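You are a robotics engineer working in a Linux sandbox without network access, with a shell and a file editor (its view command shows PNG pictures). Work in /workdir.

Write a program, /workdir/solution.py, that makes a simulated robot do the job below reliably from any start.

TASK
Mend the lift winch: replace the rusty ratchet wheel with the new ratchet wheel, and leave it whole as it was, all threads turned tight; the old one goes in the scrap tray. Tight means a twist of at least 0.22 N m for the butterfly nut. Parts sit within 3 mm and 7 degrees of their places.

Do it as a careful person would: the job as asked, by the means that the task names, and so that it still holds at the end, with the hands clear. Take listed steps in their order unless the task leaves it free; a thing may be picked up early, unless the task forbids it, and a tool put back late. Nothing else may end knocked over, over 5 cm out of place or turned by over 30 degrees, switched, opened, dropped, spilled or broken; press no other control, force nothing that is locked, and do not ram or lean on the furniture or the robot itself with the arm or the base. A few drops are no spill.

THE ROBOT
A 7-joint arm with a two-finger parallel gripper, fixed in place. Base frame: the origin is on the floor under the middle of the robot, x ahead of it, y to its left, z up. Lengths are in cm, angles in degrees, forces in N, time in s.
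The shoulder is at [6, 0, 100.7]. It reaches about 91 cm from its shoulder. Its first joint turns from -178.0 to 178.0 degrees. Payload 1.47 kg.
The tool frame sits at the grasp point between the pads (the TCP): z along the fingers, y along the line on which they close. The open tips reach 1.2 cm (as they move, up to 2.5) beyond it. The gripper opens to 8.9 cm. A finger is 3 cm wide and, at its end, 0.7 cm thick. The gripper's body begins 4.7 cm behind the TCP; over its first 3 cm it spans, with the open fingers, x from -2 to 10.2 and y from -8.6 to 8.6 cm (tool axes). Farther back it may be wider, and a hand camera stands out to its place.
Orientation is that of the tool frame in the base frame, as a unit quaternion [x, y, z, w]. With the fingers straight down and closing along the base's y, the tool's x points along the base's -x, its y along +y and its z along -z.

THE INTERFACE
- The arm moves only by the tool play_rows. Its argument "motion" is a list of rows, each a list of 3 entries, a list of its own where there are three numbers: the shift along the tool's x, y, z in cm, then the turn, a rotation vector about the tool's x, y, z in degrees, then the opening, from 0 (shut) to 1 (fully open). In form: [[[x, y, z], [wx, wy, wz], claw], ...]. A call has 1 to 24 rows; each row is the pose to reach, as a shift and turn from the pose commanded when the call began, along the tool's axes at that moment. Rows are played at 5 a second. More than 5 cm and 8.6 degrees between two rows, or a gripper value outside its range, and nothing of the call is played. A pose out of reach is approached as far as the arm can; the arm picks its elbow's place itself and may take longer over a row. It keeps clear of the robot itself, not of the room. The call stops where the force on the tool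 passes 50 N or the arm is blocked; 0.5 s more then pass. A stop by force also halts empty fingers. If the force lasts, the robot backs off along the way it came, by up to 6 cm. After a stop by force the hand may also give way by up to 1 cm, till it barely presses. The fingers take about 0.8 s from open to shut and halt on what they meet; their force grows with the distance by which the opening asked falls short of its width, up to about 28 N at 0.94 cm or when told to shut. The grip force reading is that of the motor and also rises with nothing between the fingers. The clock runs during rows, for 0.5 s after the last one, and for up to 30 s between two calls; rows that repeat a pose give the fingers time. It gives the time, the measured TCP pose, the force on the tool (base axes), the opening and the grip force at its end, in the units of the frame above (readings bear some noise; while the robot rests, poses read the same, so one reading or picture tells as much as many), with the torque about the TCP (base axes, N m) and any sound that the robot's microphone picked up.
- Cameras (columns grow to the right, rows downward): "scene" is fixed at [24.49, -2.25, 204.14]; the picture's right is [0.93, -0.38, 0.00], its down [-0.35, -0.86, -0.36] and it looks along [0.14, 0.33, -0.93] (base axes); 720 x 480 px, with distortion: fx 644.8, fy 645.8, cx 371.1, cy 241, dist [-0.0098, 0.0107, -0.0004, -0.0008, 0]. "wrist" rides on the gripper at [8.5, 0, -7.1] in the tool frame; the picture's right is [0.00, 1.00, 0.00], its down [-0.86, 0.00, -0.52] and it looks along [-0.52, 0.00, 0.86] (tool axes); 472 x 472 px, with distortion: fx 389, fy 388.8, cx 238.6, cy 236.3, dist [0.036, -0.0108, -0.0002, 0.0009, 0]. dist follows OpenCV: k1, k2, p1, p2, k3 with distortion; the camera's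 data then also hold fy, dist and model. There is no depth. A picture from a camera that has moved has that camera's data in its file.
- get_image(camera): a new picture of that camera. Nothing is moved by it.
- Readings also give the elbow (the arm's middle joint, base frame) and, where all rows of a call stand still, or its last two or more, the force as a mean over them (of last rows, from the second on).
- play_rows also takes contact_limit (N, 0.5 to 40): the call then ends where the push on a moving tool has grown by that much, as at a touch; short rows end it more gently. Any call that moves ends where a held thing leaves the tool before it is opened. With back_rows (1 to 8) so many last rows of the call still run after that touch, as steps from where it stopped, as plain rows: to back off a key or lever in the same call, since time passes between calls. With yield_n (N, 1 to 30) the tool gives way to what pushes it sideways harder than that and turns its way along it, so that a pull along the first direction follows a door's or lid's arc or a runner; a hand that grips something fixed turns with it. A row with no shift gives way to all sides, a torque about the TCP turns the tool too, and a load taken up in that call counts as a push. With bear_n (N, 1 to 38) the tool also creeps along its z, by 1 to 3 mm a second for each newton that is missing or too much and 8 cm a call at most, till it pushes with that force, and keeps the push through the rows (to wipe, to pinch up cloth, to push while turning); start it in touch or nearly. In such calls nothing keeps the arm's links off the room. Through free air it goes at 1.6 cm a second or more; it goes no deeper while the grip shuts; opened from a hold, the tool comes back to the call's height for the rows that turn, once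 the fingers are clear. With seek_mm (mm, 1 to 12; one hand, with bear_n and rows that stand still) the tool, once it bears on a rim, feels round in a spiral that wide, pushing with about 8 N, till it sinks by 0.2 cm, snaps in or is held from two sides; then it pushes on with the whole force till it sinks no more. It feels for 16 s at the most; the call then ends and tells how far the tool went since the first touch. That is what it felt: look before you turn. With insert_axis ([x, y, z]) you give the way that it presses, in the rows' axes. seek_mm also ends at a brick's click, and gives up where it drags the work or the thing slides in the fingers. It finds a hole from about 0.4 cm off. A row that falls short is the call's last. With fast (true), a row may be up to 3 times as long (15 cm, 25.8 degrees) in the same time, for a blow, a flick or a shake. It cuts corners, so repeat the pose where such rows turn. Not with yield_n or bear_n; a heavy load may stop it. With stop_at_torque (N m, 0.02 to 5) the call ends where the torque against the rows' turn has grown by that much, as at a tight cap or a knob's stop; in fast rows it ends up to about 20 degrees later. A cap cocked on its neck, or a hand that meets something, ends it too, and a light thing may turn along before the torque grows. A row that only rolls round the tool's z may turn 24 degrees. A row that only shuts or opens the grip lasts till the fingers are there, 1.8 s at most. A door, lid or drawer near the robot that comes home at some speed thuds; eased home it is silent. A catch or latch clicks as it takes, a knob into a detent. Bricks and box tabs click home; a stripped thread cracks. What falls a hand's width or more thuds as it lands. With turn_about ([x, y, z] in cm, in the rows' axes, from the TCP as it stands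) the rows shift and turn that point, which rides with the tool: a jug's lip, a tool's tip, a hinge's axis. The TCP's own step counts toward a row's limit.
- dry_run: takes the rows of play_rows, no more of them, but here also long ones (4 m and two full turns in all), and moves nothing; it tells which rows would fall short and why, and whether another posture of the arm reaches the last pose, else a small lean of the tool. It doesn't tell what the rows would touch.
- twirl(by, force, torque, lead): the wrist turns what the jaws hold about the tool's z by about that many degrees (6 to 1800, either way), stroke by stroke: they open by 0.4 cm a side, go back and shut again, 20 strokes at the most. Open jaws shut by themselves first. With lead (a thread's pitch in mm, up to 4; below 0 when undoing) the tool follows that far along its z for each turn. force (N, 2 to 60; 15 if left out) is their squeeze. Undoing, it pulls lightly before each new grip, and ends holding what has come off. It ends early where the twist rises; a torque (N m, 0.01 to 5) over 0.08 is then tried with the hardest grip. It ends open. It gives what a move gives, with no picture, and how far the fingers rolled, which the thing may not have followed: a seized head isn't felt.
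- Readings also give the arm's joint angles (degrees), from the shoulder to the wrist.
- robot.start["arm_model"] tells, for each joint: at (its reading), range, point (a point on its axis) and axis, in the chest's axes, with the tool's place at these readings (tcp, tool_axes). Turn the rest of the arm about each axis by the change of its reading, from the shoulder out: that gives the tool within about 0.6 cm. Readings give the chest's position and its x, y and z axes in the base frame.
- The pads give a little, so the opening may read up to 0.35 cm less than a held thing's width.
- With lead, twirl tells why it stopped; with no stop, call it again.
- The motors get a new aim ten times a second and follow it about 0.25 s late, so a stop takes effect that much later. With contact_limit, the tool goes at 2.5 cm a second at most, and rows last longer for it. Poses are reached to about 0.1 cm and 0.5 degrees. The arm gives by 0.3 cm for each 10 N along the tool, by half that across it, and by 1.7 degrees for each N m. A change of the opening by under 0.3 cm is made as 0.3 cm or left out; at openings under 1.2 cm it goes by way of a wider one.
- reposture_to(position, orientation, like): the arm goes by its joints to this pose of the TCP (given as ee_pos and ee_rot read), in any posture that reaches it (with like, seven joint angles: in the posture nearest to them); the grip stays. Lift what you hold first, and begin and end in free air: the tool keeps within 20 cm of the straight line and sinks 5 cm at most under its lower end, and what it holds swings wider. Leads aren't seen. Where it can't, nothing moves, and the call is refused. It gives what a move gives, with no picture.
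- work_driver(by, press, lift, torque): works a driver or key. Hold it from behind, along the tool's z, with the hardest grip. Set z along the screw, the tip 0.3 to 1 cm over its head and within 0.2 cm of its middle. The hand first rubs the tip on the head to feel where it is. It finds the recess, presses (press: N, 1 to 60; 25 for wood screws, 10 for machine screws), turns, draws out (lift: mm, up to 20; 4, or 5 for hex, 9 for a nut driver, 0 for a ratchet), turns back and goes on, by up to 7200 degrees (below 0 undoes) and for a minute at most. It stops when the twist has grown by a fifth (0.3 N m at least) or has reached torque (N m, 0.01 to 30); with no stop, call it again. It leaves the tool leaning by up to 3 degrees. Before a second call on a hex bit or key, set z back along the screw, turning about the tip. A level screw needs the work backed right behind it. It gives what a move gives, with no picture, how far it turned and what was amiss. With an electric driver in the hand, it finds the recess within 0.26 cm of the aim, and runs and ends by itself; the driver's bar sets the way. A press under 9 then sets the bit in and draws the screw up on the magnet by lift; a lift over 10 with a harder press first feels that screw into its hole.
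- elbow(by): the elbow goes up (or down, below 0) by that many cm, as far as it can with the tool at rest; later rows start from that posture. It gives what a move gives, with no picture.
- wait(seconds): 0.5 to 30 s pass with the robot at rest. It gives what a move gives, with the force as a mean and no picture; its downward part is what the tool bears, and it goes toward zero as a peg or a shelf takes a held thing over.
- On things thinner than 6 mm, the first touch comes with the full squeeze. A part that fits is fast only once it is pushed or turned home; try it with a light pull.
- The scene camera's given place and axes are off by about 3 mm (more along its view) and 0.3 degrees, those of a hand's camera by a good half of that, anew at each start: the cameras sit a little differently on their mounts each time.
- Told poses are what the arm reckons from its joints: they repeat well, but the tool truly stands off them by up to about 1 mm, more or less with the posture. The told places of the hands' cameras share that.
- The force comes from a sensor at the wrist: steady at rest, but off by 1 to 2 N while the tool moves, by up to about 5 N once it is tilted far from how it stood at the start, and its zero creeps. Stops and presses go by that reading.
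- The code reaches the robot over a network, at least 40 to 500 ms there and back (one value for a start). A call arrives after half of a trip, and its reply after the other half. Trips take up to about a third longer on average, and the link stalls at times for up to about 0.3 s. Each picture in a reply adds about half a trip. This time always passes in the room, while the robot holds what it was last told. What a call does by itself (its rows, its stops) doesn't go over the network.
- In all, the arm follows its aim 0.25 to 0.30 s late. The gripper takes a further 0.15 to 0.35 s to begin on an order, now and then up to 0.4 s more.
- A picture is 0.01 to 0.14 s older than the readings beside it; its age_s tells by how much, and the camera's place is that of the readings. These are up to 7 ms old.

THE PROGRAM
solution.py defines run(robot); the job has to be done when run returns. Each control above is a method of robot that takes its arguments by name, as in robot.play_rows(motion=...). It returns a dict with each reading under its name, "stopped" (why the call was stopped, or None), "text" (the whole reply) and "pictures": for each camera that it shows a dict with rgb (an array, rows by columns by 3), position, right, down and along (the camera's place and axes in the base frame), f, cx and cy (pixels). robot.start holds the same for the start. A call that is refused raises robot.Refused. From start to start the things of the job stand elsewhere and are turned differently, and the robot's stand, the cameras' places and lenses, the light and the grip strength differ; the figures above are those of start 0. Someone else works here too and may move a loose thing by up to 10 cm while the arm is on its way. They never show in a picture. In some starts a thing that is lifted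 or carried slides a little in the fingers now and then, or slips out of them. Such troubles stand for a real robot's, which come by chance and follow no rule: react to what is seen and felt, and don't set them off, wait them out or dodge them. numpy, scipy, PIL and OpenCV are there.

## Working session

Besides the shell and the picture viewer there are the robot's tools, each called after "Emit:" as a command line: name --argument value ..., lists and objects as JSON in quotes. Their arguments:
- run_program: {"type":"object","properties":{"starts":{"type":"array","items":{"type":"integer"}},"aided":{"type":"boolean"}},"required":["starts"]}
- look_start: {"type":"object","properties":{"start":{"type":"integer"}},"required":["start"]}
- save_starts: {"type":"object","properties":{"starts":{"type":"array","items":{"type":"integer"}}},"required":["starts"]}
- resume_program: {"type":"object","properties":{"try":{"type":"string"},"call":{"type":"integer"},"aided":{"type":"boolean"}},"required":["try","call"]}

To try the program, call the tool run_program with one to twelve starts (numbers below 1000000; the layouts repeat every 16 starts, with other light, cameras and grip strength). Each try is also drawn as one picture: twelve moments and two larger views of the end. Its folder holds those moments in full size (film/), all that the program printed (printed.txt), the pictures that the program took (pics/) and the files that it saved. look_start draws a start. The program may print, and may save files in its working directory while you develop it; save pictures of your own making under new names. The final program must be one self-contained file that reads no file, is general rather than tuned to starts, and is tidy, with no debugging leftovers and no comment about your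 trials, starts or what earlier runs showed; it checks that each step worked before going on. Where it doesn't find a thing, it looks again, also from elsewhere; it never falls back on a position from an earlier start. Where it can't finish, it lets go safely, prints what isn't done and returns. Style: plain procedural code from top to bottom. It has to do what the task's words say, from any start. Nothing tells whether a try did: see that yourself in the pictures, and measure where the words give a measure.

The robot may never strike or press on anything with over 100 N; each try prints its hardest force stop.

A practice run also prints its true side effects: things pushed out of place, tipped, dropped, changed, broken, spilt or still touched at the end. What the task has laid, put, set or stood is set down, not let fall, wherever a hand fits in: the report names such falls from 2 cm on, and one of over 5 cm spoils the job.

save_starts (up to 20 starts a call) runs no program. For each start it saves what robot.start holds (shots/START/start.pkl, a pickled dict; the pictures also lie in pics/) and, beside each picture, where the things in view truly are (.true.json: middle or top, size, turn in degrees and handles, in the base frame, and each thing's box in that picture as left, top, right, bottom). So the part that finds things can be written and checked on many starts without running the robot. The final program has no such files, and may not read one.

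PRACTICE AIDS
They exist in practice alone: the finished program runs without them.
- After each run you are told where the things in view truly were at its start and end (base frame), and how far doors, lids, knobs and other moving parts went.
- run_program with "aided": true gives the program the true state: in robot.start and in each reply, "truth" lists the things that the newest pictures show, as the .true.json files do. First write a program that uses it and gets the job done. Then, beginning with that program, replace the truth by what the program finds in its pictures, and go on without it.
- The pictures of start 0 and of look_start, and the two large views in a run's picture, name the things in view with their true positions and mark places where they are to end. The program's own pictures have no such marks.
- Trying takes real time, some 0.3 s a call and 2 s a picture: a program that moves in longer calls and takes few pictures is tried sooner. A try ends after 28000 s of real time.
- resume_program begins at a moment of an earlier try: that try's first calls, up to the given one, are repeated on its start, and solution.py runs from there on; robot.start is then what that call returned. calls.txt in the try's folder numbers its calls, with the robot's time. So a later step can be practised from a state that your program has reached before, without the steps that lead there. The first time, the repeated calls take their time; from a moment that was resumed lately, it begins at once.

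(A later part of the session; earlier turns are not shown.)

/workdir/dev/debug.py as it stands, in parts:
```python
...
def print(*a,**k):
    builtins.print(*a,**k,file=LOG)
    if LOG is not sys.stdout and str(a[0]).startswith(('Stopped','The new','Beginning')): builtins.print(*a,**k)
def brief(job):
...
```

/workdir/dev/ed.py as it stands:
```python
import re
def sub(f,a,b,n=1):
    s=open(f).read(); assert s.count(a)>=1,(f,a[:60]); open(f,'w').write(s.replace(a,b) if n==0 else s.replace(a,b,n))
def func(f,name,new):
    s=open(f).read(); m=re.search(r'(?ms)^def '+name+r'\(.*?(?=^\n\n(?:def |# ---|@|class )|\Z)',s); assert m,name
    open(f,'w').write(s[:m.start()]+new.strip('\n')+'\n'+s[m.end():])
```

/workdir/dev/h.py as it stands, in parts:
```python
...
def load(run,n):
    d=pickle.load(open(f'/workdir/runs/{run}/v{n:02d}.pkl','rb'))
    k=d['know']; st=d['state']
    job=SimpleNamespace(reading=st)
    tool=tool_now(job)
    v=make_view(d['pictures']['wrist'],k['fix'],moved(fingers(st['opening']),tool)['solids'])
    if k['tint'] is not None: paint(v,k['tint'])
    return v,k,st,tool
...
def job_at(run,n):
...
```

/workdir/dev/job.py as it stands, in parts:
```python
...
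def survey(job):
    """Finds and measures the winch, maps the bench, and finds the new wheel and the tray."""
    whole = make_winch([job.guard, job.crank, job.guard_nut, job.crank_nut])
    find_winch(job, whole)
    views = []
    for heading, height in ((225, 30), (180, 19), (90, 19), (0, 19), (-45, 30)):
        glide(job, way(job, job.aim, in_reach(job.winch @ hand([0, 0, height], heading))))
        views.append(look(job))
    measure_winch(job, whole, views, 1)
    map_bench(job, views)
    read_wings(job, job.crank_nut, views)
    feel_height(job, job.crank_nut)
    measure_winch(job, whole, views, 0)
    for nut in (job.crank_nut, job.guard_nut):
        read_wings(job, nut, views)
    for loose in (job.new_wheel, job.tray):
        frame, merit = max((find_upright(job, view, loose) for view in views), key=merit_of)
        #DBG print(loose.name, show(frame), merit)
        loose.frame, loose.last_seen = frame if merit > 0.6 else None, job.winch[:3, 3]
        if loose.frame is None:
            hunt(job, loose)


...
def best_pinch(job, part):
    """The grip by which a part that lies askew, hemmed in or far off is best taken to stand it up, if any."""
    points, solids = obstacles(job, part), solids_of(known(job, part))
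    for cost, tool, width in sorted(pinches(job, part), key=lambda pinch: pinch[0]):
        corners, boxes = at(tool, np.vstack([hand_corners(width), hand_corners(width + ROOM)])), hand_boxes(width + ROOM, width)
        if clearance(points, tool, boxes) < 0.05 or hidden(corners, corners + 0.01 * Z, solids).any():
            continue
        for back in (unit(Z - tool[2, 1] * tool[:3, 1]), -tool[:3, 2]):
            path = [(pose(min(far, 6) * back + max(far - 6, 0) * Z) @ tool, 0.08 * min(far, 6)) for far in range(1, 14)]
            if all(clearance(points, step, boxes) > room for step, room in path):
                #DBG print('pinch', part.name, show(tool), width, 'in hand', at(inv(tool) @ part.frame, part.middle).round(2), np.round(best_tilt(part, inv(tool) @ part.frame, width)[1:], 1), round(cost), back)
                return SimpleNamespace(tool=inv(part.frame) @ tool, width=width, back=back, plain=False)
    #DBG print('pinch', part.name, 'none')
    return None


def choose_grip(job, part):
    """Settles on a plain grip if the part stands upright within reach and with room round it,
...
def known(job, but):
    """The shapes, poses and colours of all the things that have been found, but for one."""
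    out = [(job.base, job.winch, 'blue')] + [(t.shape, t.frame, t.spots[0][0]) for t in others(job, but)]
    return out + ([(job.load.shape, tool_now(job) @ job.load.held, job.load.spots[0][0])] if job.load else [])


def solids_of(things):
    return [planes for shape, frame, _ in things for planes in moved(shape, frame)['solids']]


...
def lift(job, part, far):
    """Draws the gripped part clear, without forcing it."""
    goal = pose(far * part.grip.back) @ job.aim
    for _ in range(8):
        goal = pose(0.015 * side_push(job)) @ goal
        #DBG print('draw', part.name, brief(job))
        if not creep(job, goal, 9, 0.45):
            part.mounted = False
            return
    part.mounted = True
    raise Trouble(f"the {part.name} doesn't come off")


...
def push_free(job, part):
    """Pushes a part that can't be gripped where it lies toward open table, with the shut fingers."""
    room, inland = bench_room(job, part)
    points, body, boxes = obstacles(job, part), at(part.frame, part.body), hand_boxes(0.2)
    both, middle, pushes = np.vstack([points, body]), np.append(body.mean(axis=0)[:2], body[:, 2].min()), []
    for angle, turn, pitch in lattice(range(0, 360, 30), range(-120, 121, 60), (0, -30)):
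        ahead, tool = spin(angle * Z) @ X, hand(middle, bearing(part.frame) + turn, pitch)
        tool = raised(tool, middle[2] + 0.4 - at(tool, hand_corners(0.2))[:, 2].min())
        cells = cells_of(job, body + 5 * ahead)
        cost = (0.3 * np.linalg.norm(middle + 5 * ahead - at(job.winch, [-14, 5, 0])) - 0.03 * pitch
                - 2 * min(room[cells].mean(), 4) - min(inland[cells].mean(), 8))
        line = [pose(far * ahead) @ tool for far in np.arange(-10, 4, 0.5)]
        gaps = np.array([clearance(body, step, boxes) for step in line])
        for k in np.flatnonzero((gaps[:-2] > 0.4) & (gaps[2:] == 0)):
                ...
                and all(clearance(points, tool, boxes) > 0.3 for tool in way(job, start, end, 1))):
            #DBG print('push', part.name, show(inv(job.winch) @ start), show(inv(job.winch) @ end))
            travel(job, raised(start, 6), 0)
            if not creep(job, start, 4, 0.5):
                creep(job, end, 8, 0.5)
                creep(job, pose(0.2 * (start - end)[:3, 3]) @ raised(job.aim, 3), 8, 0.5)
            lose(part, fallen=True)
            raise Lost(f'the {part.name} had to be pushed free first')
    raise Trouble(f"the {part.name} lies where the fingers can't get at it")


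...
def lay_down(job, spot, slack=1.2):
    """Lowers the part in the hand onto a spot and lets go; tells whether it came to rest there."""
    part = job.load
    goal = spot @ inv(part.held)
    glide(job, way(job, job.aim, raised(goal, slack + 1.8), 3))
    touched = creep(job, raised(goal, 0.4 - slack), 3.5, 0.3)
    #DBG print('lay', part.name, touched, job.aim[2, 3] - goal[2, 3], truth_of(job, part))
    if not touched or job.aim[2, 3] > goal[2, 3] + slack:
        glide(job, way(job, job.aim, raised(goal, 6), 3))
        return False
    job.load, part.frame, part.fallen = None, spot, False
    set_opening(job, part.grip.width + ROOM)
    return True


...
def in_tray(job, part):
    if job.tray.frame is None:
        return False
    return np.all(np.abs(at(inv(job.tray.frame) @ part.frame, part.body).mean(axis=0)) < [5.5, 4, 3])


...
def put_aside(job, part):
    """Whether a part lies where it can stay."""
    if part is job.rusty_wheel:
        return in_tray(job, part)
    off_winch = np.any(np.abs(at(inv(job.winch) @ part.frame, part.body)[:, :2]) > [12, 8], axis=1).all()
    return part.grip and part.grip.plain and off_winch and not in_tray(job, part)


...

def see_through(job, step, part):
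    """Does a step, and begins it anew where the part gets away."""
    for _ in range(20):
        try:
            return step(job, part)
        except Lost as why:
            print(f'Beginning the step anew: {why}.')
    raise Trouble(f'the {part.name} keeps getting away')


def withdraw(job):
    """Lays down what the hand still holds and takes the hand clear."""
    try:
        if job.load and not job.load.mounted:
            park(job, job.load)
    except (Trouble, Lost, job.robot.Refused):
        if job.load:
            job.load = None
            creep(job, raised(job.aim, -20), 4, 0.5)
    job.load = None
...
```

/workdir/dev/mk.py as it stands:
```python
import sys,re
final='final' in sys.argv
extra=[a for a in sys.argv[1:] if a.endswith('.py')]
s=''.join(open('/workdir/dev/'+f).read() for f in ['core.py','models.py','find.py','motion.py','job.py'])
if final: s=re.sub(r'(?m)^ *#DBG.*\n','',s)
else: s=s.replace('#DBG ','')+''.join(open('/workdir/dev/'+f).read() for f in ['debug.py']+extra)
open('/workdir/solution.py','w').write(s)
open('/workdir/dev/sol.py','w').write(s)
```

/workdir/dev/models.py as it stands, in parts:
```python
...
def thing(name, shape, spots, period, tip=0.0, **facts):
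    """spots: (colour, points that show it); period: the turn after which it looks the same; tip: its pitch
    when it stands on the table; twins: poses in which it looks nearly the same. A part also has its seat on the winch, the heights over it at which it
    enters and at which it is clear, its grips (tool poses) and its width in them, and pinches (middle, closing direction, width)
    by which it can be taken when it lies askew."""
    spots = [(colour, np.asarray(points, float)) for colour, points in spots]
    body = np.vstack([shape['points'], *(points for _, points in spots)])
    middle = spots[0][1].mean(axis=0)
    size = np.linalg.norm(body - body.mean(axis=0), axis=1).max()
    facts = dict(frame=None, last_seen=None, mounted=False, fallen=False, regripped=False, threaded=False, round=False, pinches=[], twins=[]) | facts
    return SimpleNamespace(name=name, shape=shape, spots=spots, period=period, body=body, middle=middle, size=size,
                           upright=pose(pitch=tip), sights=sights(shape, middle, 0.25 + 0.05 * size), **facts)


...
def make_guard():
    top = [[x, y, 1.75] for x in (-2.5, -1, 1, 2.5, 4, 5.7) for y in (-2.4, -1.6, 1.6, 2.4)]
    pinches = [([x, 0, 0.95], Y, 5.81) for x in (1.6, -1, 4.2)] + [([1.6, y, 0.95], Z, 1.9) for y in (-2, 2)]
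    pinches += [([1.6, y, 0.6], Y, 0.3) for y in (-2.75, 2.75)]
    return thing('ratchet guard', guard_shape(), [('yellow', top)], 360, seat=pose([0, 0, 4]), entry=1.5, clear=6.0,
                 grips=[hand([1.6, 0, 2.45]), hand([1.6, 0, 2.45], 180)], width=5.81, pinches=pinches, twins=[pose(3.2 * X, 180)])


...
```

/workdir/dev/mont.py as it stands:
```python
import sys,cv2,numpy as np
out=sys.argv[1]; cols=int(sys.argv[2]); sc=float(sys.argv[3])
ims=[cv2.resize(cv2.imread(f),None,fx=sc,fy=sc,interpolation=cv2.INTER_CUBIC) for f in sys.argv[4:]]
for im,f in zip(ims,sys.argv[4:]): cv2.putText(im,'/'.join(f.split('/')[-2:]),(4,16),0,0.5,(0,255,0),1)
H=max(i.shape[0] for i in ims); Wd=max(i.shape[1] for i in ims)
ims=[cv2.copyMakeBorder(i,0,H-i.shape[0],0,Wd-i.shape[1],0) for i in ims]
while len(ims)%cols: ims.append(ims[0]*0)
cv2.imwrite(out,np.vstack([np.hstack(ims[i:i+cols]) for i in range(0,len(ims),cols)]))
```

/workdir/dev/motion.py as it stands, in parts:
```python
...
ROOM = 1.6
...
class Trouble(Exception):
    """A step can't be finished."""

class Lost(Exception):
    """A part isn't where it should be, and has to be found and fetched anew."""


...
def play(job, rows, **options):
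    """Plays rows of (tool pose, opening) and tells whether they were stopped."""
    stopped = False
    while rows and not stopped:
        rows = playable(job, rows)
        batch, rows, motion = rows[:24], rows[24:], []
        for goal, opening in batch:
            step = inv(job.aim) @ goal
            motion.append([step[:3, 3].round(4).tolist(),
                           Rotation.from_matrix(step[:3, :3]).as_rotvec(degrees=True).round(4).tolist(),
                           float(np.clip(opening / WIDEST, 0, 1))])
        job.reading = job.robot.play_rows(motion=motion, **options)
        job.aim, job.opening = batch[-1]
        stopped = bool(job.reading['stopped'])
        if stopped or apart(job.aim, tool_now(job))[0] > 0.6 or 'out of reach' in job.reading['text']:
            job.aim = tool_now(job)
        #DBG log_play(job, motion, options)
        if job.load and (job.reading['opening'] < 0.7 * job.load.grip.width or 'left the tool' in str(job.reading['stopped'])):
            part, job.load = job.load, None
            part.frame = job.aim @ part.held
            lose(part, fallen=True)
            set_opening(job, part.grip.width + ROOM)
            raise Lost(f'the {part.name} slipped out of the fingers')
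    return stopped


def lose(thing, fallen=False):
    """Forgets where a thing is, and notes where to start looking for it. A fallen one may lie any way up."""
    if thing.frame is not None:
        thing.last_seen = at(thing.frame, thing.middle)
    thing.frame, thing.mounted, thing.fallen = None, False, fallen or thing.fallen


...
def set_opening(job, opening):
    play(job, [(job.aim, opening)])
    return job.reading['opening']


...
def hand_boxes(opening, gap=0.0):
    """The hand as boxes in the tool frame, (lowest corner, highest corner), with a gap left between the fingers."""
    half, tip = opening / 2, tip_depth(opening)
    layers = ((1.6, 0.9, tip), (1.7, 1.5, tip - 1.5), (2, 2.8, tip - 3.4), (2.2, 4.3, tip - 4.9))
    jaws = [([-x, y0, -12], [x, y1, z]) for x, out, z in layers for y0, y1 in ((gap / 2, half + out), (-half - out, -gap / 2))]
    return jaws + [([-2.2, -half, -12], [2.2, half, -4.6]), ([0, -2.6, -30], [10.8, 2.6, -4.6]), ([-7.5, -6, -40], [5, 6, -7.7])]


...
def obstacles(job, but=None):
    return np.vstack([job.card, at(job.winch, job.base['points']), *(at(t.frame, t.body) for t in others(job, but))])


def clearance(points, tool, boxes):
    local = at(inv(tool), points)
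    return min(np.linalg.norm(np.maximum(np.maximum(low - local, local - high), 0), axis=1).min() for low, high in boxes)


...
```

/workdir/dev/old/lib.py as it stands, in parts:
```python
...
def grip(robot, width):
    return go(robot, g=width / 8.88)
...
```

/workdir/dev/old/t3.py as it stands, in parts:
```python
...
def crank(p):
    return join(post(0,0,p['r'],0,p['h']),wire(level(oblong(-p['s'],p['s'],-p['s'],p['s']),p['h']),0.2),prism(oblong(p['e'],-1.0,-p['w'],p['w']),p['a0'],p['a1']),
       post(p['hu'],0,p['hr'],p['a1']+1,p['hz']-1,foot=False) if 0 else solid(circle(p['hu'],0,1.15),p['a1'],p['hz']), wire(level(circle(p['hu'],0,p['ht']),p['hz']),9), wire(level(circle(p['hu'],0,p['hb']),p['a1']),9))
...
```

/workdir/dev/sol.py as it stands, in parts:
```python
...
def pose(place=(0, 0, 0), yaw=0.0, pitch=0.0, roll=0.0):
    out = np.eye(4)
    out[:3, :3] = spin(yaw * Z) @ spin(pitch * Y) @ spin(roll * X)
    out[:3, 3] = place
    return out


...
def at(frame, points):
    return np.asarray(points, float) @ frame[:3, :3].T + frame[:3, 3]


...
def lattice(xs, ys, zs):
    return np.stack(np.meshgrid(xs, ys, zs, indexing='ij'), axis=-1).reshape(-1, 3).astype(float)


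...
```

```bash
cd /workdir/dev; python3 mont.py v.png 3 1.2 ../runs/018_start58/v19.jpg ../runs/018_start76/v08.jpg ../runs/018_start65/v11.jpg
```

```text
(no output)
```

View /workdir/dev/v.png

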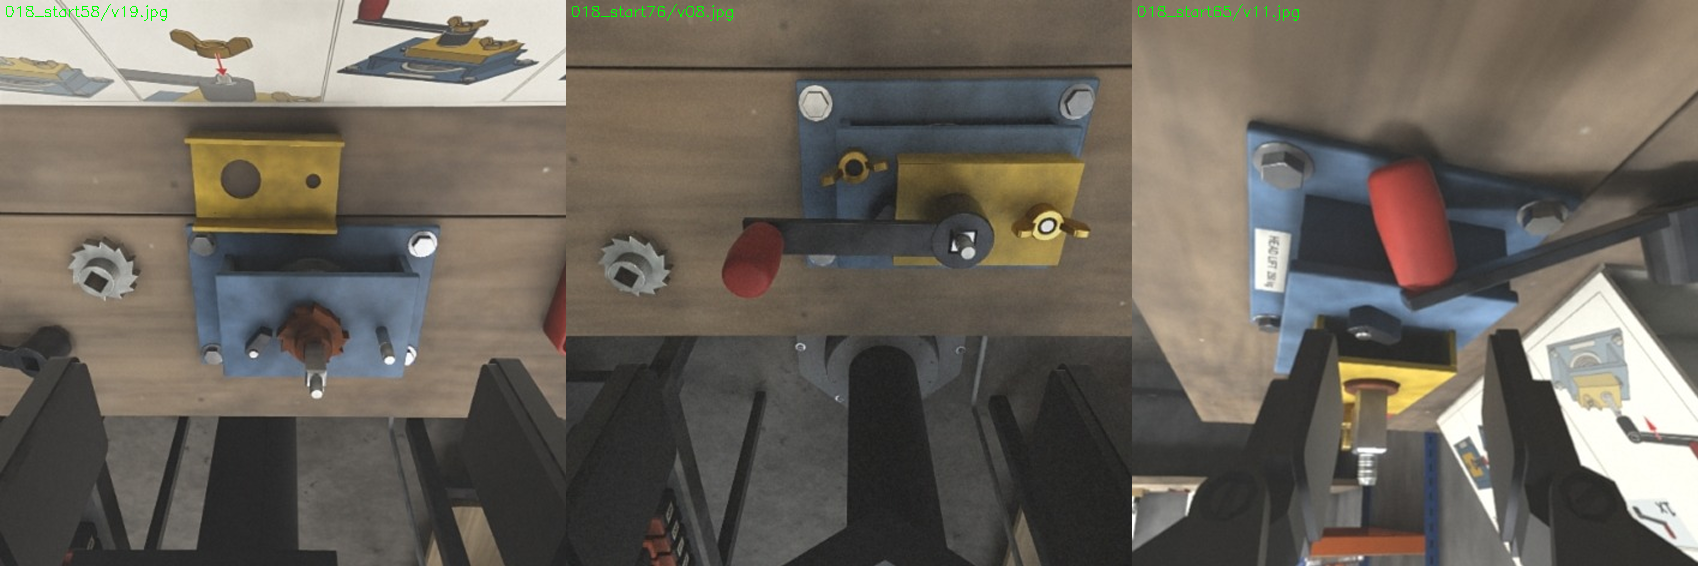

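```bash
cd /workdir/dev; cat > e3.py <<'E'
from ed import *
sub('motion.py','''        if job.load and (job.reading['opening'] < 0.7 * job.load.grip.width or 'left the tool' in str(job.reading['stopped'])):
            part, job.load = job.load, None
            part.frame = job.aim @ part.held
            lose(part, fallen=True)
            set_opening(job, part.grip.width + ROOM)
            raise Lost(f'the {part.name} slipped out of the fingers')
    return stopped
''','''        if job.load and has_slipped(job):
            raise Lost(f'the {let_go(job).name} slipped out of the fingers')
    return stopped


def has_slipped(job):
    least = job.load.grip.width * (0.85 if job.load.grip.plain else 0.7) - 0.05
    return job.reading['opening'] < least or 'left the tool' in str(job.reading['stopped'])


def let_go(job):
    """Opens the fingers and gives up the part in them as fallen."""
    part, job.load = job.load, None
    part.frame, part.dropped = job.aim @ part.held, True
    lose(part, fallen=True)
    set_opening(job, part.grip.width + ROOM)
    return part
''')
sub('motion.py','''class Lost(Exception):''','''class Hemmed(Trouble):
    """A part lies where the fingers can't get at it."""


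class Lost(Exception):''')
sub('job.py','''    part.mounted = True
    raise Trouble(f"the {part.name} doesn't come off")
''','''    raise Lost(f"the {let_go(job).name} is stuck")
''')
sub('job.py','''    points, solids = obstacles(job, part), solids_of(known(job, part))
''','''    points, solids, body = obstacles(job, part), solids_of(known(job, part)), at(part.frame, part.body)
''')
sub('job.py','''        if clearance(points, tool, boxes) < 0.05 or''','''        jaws = hand_boxes(width + ROOM, width + ROOM)
        if clearance(points, tool, boxes) < 0.05 or''')
sub('job.py','''            if all(clearance(points, step, boxes) > room for step, room in path):''','''            if all(clearance(points, step, boxes) > room and clearance(body, step, jaws) > 0.2 for step, room in path):''')
sub('models.py',"[([1.6, y, 0.6], Y, 0.3) for y in (-2.75, 2.75)]","[([x, y, 0.6], Y, 0.3) for x in (1.6, -2, 5.2) for y in (-2.75, 2.75)]")
sub('models.py',"fallen=False, regripped=False,","fallen=False, dropped=False, regripped=False,")
sub('job.py',"lattice(range(0, 360, 30), range(-120, 121, 60), (0, -30))","lattice(range(0, 360, 30), range(-120, 121, 30), (0, -30))")
sub('job.py','''    raise Trouble(f"the {part.name} lies where the fingers can't get at it")''','''    raise Hemmed(f"the {part.name} lies where the fingers can't get at it")''')
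sub('job.py',"job.load, part.frame, part.fallen = None, spot, False\n","job.load, part.frame, part.fallen, part.dropped = None, spot, False, False\n")
sub('job.py',"        return in_tray(job, part)\n","        return in_tray(job, part) and not (part.dropped and part.grip)\n")
func('job.py','see_through','''def see_through(job, step, part):
    """Does a step, and begins it anew where the part gets away. Where the part lies hemmed in, the winch's
    topmost part comes off to make room, and goes back on if the winch is being built up."""
    for _ in range(20):
        try:
            return step(job, part)
        except Lost as why:
            print(f'Beginning the step anew: {why}.')
        except Hemmed as why:
            top = next((other for other in job.things if other.mounted), None)
            if top is None:
                raise
            print(f'Taking the {top.name} off, since {why}.')
            for other in (top, part):
                see_through(job, remove, other)
            if step is install:
                see_through(job, install, top)
    raise Trouble(f'the {part.name} keeps getting away')
''')
sub('debug.py',"('Stopped','The new','Beginning')","('Stopped','The new','Taking')")
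E
python3 e3.py; python3 mk.py; cat > t22.py <<'E'
from h import *
import time,sol
def stop(job,goal,*a): raise KeyError
sol.travel=stop
for run,n,name,fr in (('018_start58',20,'guard',pose([69.01,-3.31,75.92],-90.8,0,179.8)),('018_start76',9,'crank_nut',pose([46.19,56.21,78.02],150.3)),('018_start65',11,'crank',pose([49.1,50,76.98],62.4,20.3,-146)),('017_start48',13,'guard',pose([44.67,55.1,75.89],-52.2,0.4,180))):
    job,v=job_at(run,n)
    g=getattr(job,name); g.frame=fr; g.grip=None; job.load=None
    t=time.time()
    choose_grip(job,g); print(time.time()-t)
    try: push_free(job,g)
    except (KeyError,Trouble) as e: print(repr(e),time.time()-t)
    if name=='crank_nut':
        job.crank.frame=None; choose_grip(job,g); print(g.grip and g.grip.plain)
E
python3 t22.py
```

```text
pinch ratchet guard [71.6  -8.79 77.73] ypr [-108.8   33.   180. ] 0.3 in hand [-0.42  3.73  4.52] [ 0.  91.9] 115 [ 0. -0.  1.]
2.744020462036133
Hemmed("the ratchet guard lies where the fingers can't get at it") 4.724900007247925
pinch crank's nut none
4.969689607620239
Hemmed("the crank's nut lies where the fingers can't get at it") 6.796963453292847
pinch crank's nut [44.65 57.09 80.96] ypr [-29.7  12.  180. ] 0.4 in hand [2.1  0.   1.36] [0. 0.] -5 [0. 0. 1.]
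False
pinch crank [40.51 42.88 77.6 ] ypr [152.4  33.  180. ] 2.24 in hand [-0.64 -0.02  1.84] [ 0.  43.3] 31 [-0.48  0.25  0.84]
0.6728413105010986
push crank [-10.9   13.86   2.86] ypr [ 94.2   0.  180. ] [-9.35  8.06  2.86] ypr [ 94.2   0.  180. ]
KeyError() 2.61834979057312
pinch ratchet guard [43.71 51.86 77.14] ypr [-52.2  33.  180. ] 0.3 in hand [ 1.33 -2.75  2.73] [ 0.  87.4] 73 [0. 0. 1.]
0.9678366184234619
push ratchet guard [-10.79  17.1    3.31] ypr [ 40.2 -30.  180. ] [-4.98 15.58  3.31] ypr [ 40.2 -30.  180. ]
KeyError() 2.7429721355438232
```

```bash
cd /workdir/dev; sed -i 's/SEED=4/SEED=5/' drop.py; python3 mk.py drop.py
```

```text
(no output)
```

Emit:
run_program --starts '[71,72,73,74,75,77,78,79,80,81,86,92]' --aided true

```text
start 71: the program ran to its end; ended at 1153 s after 466 calls; force stops 0; side effects: none; picture: runs/019_start71/film.png
truly, at the start (base frame, cm): new ratchet wheel middle [54.0, 53.1, 75.1], turned 151.0 degrees; ratchet guard middle [49.2, 42.7, 78.9], turned -45.0 degrees; winch crank middle [44.8, 47.1, 83.4], turned -45.0 degrees; butterfly nut middle [51.3, 40.6, 80.9], turned -45.0 degrees; butterfly nut middle [48.1, 43.8, 83.9], turned -45.0 degrees; scrap top [66.5, 28.3, 74.4], turned -45.0 degrees
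truly, at the end (base frame, cm): ratchet guard middle [49.2, 42.7, 78.9], turned -45.0 degrees; winch crank middle [44.9, 47.2, 83.4], turned -47.0 degrees; butterfly nut middle [51.3, 40.6, 80.9], turned -95.0 degrees; butterfly nut middle [48.1, 43.8, 83.9], turned 116.0 degrees; scrap tray middle [66.5, 28.2, 75.4], turned -45.0 degrees; leaflet middle [75.6, 59.2, 87.3], turned -55.0 degrees
The new wheel is in, the rusty one is in the tray, and both nuts are tight.

start 72: the program ran to its end; ended at 908 s after 425 calls; force stops 0; side effects: none; picture: runs/019_start72/film.png
truly, at the start (base frame, cm): new ratchet wheel middle [40.7, 45.3, 75.1], turned 134.0 degrees; ratchet guard middle [52.8, 39.2, 78.9], turned -45.0 degrees; winch crank middle [48.3, 43.6, 83.4], turned -45.0 degrees; butterfly nut middle [54.9, 37.0, 80.9], turned -45.0 degrees; butterfly nut middle [51.6, 40.3, 83.9], turned -45.0 degrees; scrap top [70.0, 24.7, 74.4], turned -45.0 degrees
truly, at the end (base frame, cm): ratchet guard middle [52.7, 39.2, 78.9], turned -45.0 degrees; winch crank middle [48.4, 43.7, 83.4], turned -47.0 degrees; butterfly nut middle [54.9, 37.0, 80.9], turned 80.0 degrees; butterfly nut middle [51.6, 40.3, 83.9], turned 110.0 degrees; rusty ratchet wheel middle [70.0, 24.7, 75.5], turned -60.0 degrees; scrap top [70.0, 24.7, 74.4], turned -45.0 degrees; leaflet middle [75.5, 49.1, 87.3], turned -32.0 degrees; scrap tray middle [70.0, 24.7, 75.4], turned -45.0 degrees
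The new wheel is in, the rusty one is in the tray, and both nuts are tight.

start 73: the program ran to its end; ended at 1171 s after 480 calls; force stops 0; side effects: none; picture: runs/019_start73/film.png
truly, at the start (base frame, cm): new ratchet wheel middle [52.4, 44.2, 75.1], turned 89.0 degrees; ratchet guard middle [42.2, 42.7, 78.9], turned -45.0 degrees; winch crank middle [37.7, 47.1, 83.4], turned -45.0 degrees; butterfly nut middle [44.3, 40.6, 80.9], turned -45.0 degrees; butterfly nut middle [41.0, 43.8, 83.9], turned -45.0 degrees; scrap top [59.4, 28.3, 74.4], turned -45.0 degrees
truly, at the end (base frame, cm): ratchet guard middle [42.3, 42.7, 78.9], turned -45.0 degrees; winch crank middle [37.8, 47.2, 83.4], turned -47.0 degrees; butterfly nut middle [44.3, 40.6, 80.9], turned 91.0 degrees; butterfly nut middle [41.0, 43.8, 83.9], turned 120.0 degrees; rusty ratchet wheel middle [59.6, 28.3, 75.5], turned -60.0 degrees; scrap top [59.4, 28.3, 74.4], turned -45.0 degrees; leaflet middle [57.9, 66.3, 87.3], turned -38.0 degrees; scrap tray middle [59.4, 28.3, 75.4], turned -45.0 degrees
The new wheel is in, the rusty one is in the tray, and both nuts are tight.

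start 74: the program ran to its end; ended at 1026 s after 454 calls; force stops 0; side effects: none; picture: runs/019_start74/film.png
truly, at the start (base frame, cm): new ratchet wheel middle [62.6, 6.5, 75.1], turned 143.0 degrees; ratchet guard middle [60.0, -9.6, 78.9], turned -90.0 degrees; winch crank middle [60.0, -3.3, 83.4], turned -90.0 degrees; butterfly nut middle [60.0, -12.6, 80.9], turned -90.0 degrees; butterfly nut middle [60.0, -8.0, 83.9], turned -90.0 degrees; scrap top [62.0, -32.0, 74.4], turned -90.0 degrees; scrap tray middle [62.0, -32.0, 75.4], turned -90.0 degrees
truly, at the end (base frame, cm): ratchet guard middle [60.0, -9.6, 78.9], turned -90.0 degrees; winch crank middle [60.1, -3.4, 83.4], turned -92.0 degrees; butterfly nut middle [60.0, -12.6, 80.9], turned 32.0 degrees; butterfly nut middle [60.0, -8.0, 83.9], turned 60.0 degrees; rusty ratchet wheel middle [61.9, -32.0, 75.5], turned -60.0 degrees; scrap top [62.0, -32.0, 74.4], turned -90.0 degrees; leaflet middle [82.7, -8.1, 87.3], turned -90.0 degrees; scrap tray middle [62.0, -32.0, 75.4], turned -90.0 degrees
The new wheel is in, the rusty one is in the tray, and both nuts are tight.

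start 75: the program ran to its end; ended at 806 s after 295 calls; force stops 0; side effects: none; picture: runs/019_start75/film.png
truly, at the start (base frame, cm): new ratchet wheel middle [38.7, 51.9, 75.1], turned -96.0 degrees; ratchet guard middle [45.7, 32.1, 78.9], turned -45.0 degrees; winch crank middle [41.3, 36.5, 83.4], turned -45.0 degrees; butterfly nut middle [47.8, 30.0, 80.9], turned -45.0 degrees; butterfly nut middle [44.6, 33.2, 83.9], turned -45.0 degrees; rusty ratchet wheel middle [44.6, 33.2, 79.1], turned -45.0 degrees; scrap top [62.9, 17.7, 74.4], turned -45.0 degrees
truly, at the end (base frame, cm): new ratchet wheel middle [38.7, 51.9, 75.1], turned -96.0 degrees; ratchet guard middle [39.4, 52.3, 75.6], turned 155.0 degrees; winch crank middle [30.1, 43.1, 76.5], turned -155.0 degrees; butterfly nut middle [54.8, 39.8, 74.7], turned 100.0 degrees; butterfly nut middle [59.2, 33.5, 75.0], turned -61.0 degrees; rusty ratchet wheel middle [63.0, 17.7, 75.5], turned -95.0 degrees; scrap top [62.9, 17.7, 74.4], turned -45.0 degrees; scrap tray middle [62.9, 17.7, 75.4], turned -45.0 degrees
Stopped: the new wheel can't be found. Not done: install the new wheel, install the ratchet guard, install the guard's nut, install the crank, install the crank's nut.

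start 77: the program ran to its end; ended at 919 s after 418 calls; force stops 0; side effects: none; picture: runs/019_start77/film.png
truly, at the start (base frame, cm): new ratchet wheel middle [38.3, 39.5, 75.1], turned 51.0 degrees; ratchet guard middle [49.2, 42.7, 78.9], turned -45.0 degrees; winch crank middle [44.8, 47.1, 83.4], turned -45.0 degrees; butterfly nut middle [51.3, 40.6, 80.9], turned -45.0 degrees; butterfly nut middle [48.1, 43.8, 83.9], turned -45.0 degrees; rusty ratchet wheel middle [48.1, 43.8, 79.1], turned -45.0 degrees; scrap top [66.5, 28.3, 74.4], turned -45.0 degrees
truly, at the end (base frame, cm): ratchet guard middle [49.2, 42.7, 78.9], turned -45.0 degrees; winch crank middle [44.9, 47.2, 83.4], turned -47.0 degrees; butterfly nut middle [51.3, 40.6, 80.9], turned 82.0 degrees; butterfly nut middle [48.1, 43.8, 83.9], turned -64.0 degrees; rusty ratchet wheel middle [66.4, 28.1, 76.0], turned -15.0 degrees; scrap top [66.5, 28.3, 74.4], turned -45.0 degrees; scrap tray middle [66.5, 28.3, 75.4], turned -45.0 degrees; leaflet middle [82.2, 58.3, 87.3], turned -44.0 degrees
The new wheel is in, the rusty one is in the tray, and both nuts are tight.

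start 78: the program ran to its end; ended at 790 s after 349 calls; force stops 0; side effects: lw crank on the floor; picture: runs/019_start78/film.png
truly, at the start (base frame, cm): new ratchet wheel middle [25.8, 49.7, 75.1], turned -19.0 degrees; ratchet guard middle [45.7, 39.2, 78.9], turned -45.0 degrees; winch crank middle [41.3, 43.6, 83.4], turned -45.0 degrees; butterfly nut middle [47.8, 37.0, 80.9], turned -45.0 degrees; butterfly nut middle [44.6, 40.3, 83.9], turned -45.0 degrees; scrap top [62.9, 24.7, 74.4], turned -45.0 degrees; scrap tray middle [62.9, 24.7, 75.4], turned -45.0 degrees
truly, at the end (base frame, cm): new ratchet wheel middle [44.6, 40.3, 79.1], turned -46.0 degrees; ratchet guard middle [45.7, 39.2, 78.9], turned -45.0 degrees; butterfly nut middle [47.8, 37.0, 80.9], turned -94.0 degrees; butterfly nut middle [53.5, 52.5, 75.0], turned -112.0 degrees; rusty ratchet wheel middle [62.9, 24.7, 75.5], turned -75.0 degrees; scrap top [62.9, 24.7, 74.4], turned -45.0 degrees; scrap tray middle [62.9, 24.7, 75.4], turned -45.0 degrees; leaflet middle [71.7, 57.5, 87.3], turned -44.0 degrees
Stopped: the crank can't be found. Not done: install the crank, install the crank's nut.

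start 79: the program ran to its end; ended at 599 s after 250 calls; force stops 0; side effects: none; picture: runs/019_start79/film.png
truly, at the start (base frame, cm): new ratchet wheel middle [58.6, 17.3, 75.1], turned 53.0 degrees; ratchet guard middle [65.0, 0.4, 78.9], turned -90.0 degrees; winch crank middle [65.0, 6.7, 83.4], turned -90.0 degrees; butterfly nut middle [65.0, -2.6, 80.9], turned -90.0 degrees; butterfly nut middle [65.0, 2.0, 83.9], turned -90.0 degrees; scrap top [67.0, -22.0, 74.4], turned -90.0 degrees
truly, at the end (base frame, cm): new ratchet wheel middle [58.6, 17.3, 75.1], turned 53.0 degrees; ratchet guard middle [60.9, 37.6, 78.6], turned -62.0 degrees; winch crank middle [68.2, 20.4, 76.5], turned -97.0 degrees; butterfly nut middle [56.5, -28.0, 75.3], turned -2.0 degrees; butterfly nut middle [74.1, 16.5, 75.0], turned -88.0 degrees; rusty ratchet wheel middle [65.0, 2.0, 79.1], turned -90.0 degrees; scrap top [67.0, -22.0, 74.4], turned -90.0 degrees
Stopped: the ratchet guard can't be laid down. Not done: remove the ratchet guard, remove the rusty wheel, install the new wheel, install the ratchet guard, install the guard's nut, install the crank, install the crank's nut.

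start 80: the program ran to its end; ended at 1143 s after 392 calls; force stops 0; side effects: none; picture: runs/019_start80/film.png
truly, at the start (base frame, cm): new ratchet wheel middle [24.9, 45.4, 75.1], turned 178.0 degrees; ratchet guard middle [38.6, 39.2, 78.9], turned -45.0 degrees; winch crank middle [34.2, 43.6, 83.4], turned -45.0 degrees; butterfly nut middle [40.7, 37.1, 80.9], turned -45.0 degrees; butterfly nut middle [37.5, 40.3, 83.9], turned -45.0 degrees; scrap top [55.9, 24.7, 74.4], turned -45.0 degrees
truly, at the end (base frame, cm): new ratchet wheel middle [24.9, 45.4, 75.1], turned 178.0 degrees; ratchet guard middle [47.5, 53.2, 75.6], turned -53.0 degrees; winch crank middle [26.6, 54.7, 76.5], turned -45.0 degrees; butterfly nut middle [46.1, 49.1, 75.3], turned -127.0 degrees; butterfly nut middle [33.2, 56.6, 75.0], turned -38.0 degrees; rusty ratchet wheel middle [37.5, 40.3, 79.1], turned -45.0 degrees; scrap top [55.9, 24.7, 74.4], turned -45.0 degrees; leaflet middle [56.5, 62.2, 87.3], turned -54.0 degrees; scrap tray middle [55.9, 24.7, 75.4], turned -45.0 degrees
Stopped: the ratchet guard keeps getting away. Not done: remove the ratchet guard, remove the rusty wheel, install the new wheel, install the ratchet guard, install the guard's nut, install the crank, install the crank's nut.

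start 81: the program ran to its end; ended at 1031 s after 444 calls; force stops 0; side effects: none; picture: runs/019_start81/film.png
truly, at the start (base frame, cm): new ratchet wheel middle [33.5, 52.5, 75.1], turned -9.0 degrees; ratchet guard middle [49.2, 35.6, 78.9], turned -45.0 degrees; winch crank middle [44.8, 40.1, 83.4], turned -45.0 degrees; butterfly nut middle [51.3, 33.5, 80.9], turned -45.0 degrees; butterfly nut middle [48.1, 36.8, 83.9], turned -45.0 degrees; scrap top [66.5, 21.2, 74.4], turned -45.0 degrees
truly, at the end (base frame, cm): ratchet guard middle [49.3, 35.6, 78.9], turned -45.0 degrees; winch crank middle [44.8, 40.0, 83.4], turned -45.0 degrees; butterfly nut middle [51.3, 33.5, 80.9], turned 81.0 degrees; butterfly nut middle [48.1, 36.8, 83.9], turned -70.0 degrees; rusty ratchet wheel middle [66.6, 21.4, 75.5], turned -61.0 degrees; scrap top [66.6, 21.4, 74.4], turned -46.0 degrees; leaflet middle [75.7, 42.8, 87.3], turned -39.0 degrees; scrap tray middle [66.6, 21.4, 75.4], turned -46.0 degrees
The new wheel is in, the rusty one is in the tray, and both nuts are tight.

start 86: the program ran to its end; ended at 1253 s after 489 calls; force stops 0; side effects: none; picture: runs/019_start86/film.png
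truly, at the start (base frame, cm): new ratchet wheel middle [66.3, -17.6, 75.1], turned -78.0 degrees; ratchet guard middle [35.7, -35.1, 78.9], turned -135.0 degrees; winch crank middle [40.1, -30.6, 83.4], turned -135.0 degrees; butterfly nut middle [33.5, -37.2, 80.9], turned -135.0 degrees; butterfly nut middle [36.8, -33.9, 83.9], turned -135.0 degrees; scrap top [21.2, -52.3, 74.4], turned -135.0 degrees
truly, at the end (base frame, cm): ratchet guard middle [35.7, -35.0, 78.9], turned -135.0 degrees; winch crank middle [40.1, -30.7, 83.4], turned -137.0 degrees; butterfly nut middle [33.5, -37.2, 80.9], turned 168.0 degrees; butterfly nut middle [36.8, -33.9, 83.9], turned 130.0 degrees; rusty ratchet wheel middle [21.1, -52.4, 75.5], turned -150.0 degrees; scrap top [21.2, -52.3, 74.4], turned -135.0 degrees; scrap tray middle [21.2, -52.3, 75.4], turned -135.0 degrees; leaflet middle [43.4, -69.6, 87.3], turned -128.0 degrees
The new wheel is in, the rusty one is in the tray, and both nuts are tight.

start 92: the program ran to its end; ended at 76 s after 31 calls; force stops 0; side effects: none; picture: runs/019_start92/film.png
truly, at the start (base frame, cm): new ratchet wheel middle [29.7, 61.1, 75.1], turned -81.0 degrees; ratchet guard middle [49.2, 49.8, 78.9], turned -45.0 degrees; winch crank middle [44.8, 54.2, 83.4], turned -45.0 degrees; butterfly nut middle [51.3, 47.7, 80.9], turned -45.0 degrees; butterfly nut middle [48.1, 50.9, 83.9], turned -45.0 degrees; scrap top [66.5, 35.4, 74.4], turned -45.0 degrees
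truly, at the end (base frame, cm): new ratchet wheel middle [29.7, 61.1, 75.1], turned -81.0 degrees; ratchet guard middle [49.2, 49.8, 78.9], turned -45.0 degrees; winch crank middle [44.8, 54.2, 83.4], turned -45.0 degrees; butterfly nut middle [51.3, 47.7, 80.9], turned -45.0 degrees; butterfly nut middle [48.1, 50.9, 83.9], turned -45.0 degrees
Stopped: the winch can't be seen. Not done: remove the crank's nut, remove the crank, remove the guard's nut, remove the ratchet guard, remove the rusty wheel, install the new wheel, install the ratchet guard, install the guard's nut, install the crank, install the crank's nut.
```

```bash
cd /workdir; head -20 runs/019_start92/log.txt | cut -c1-200; ls runs/019_start92 runs/019_start92/pics; cd dev; python3 mont.py v.png 3 0.8 $(ls ../runs/019_start92/pics/*.png | head -9)
```

```text
rough winch [48.35 51.21 73.29] ypr [-45.1   0.    0. ] 0.5945748712208381
   [v01] t=10.1
near winch [47.5  50.95 72.38] ypr [-43.5   0.    0. ] 0.0
rough winch [48.32 51.2  73.38] ypr [-45.3   0.    0. ] 0.7253066403023433
   [v02] t=24.2
near winch [47.44 50.98 72.14] ypr [-43.6   0.    0. ] 0.0
rough winch [48.42 51.21 73.03] ypr [-45.4   0.    0. ] 0.7029009393553962
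   [v03] t=34.8
near winch [47.52 51.   72.89] ypr [-43.3   0.    0. ] 0.0
rough winch [48.33 51.2  73.33] ypr [-45.3   0.    0. ] 0.707658671284138
   [v04] t=49.4
near winch [47.58 51.03 73.32] ypr [-43.3   0.    0. ] 0.0
rough winch [48.32 51.2  73.38] ypr [-45.3   0.    0. ] 0.708103339118169
   [v05] t=61.6
near winch [47.57 50.98 72.65] ypr [-43.1   0.    0. ] 0.0
rough winch [48.4  51.22 73.08] ypr [-45.1   0.    0. ] 0.5773736391795563
   [v06] t=74.2
near winch [47.48 50.95 72.45] ypr [-42.9   0.    0. ] 0.0
Traceback (most recent call last):
  File "solution.py", line 1706, in run
runs/019_start92:
calls.txt
film
film.png
log.txt
pics
plays.txt
printed.txt
solution.py
v01.jpg
v01.pkl
v02.jpg
v02.pkl
v03.jpg
v03.pkl
v04.jpg
v04.pkl
v05.jpg
v05.pkl
v06.jpg
v06.pkl

runs/019_start92/pics:
000_scene.json
000_scene.png
000_wrist.json
000_wrist.png
002_scene.json
002_scene.png
006_wrist.json
006_wrist.png
009_scene.json
009_scene.png
013_wrist.json
013_wrist.png
016_scene.json
016_scene.png
020_wrist.json
020_wrist.png
023_scene.json
023_scene.png
027_wrist.json
027_wrist.png
030_scene.json
030_scene.png
034_wrist.json
034_wrist.png
037_scene.json
037_scene.png
041_wrist.json
041_wrist.png
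```

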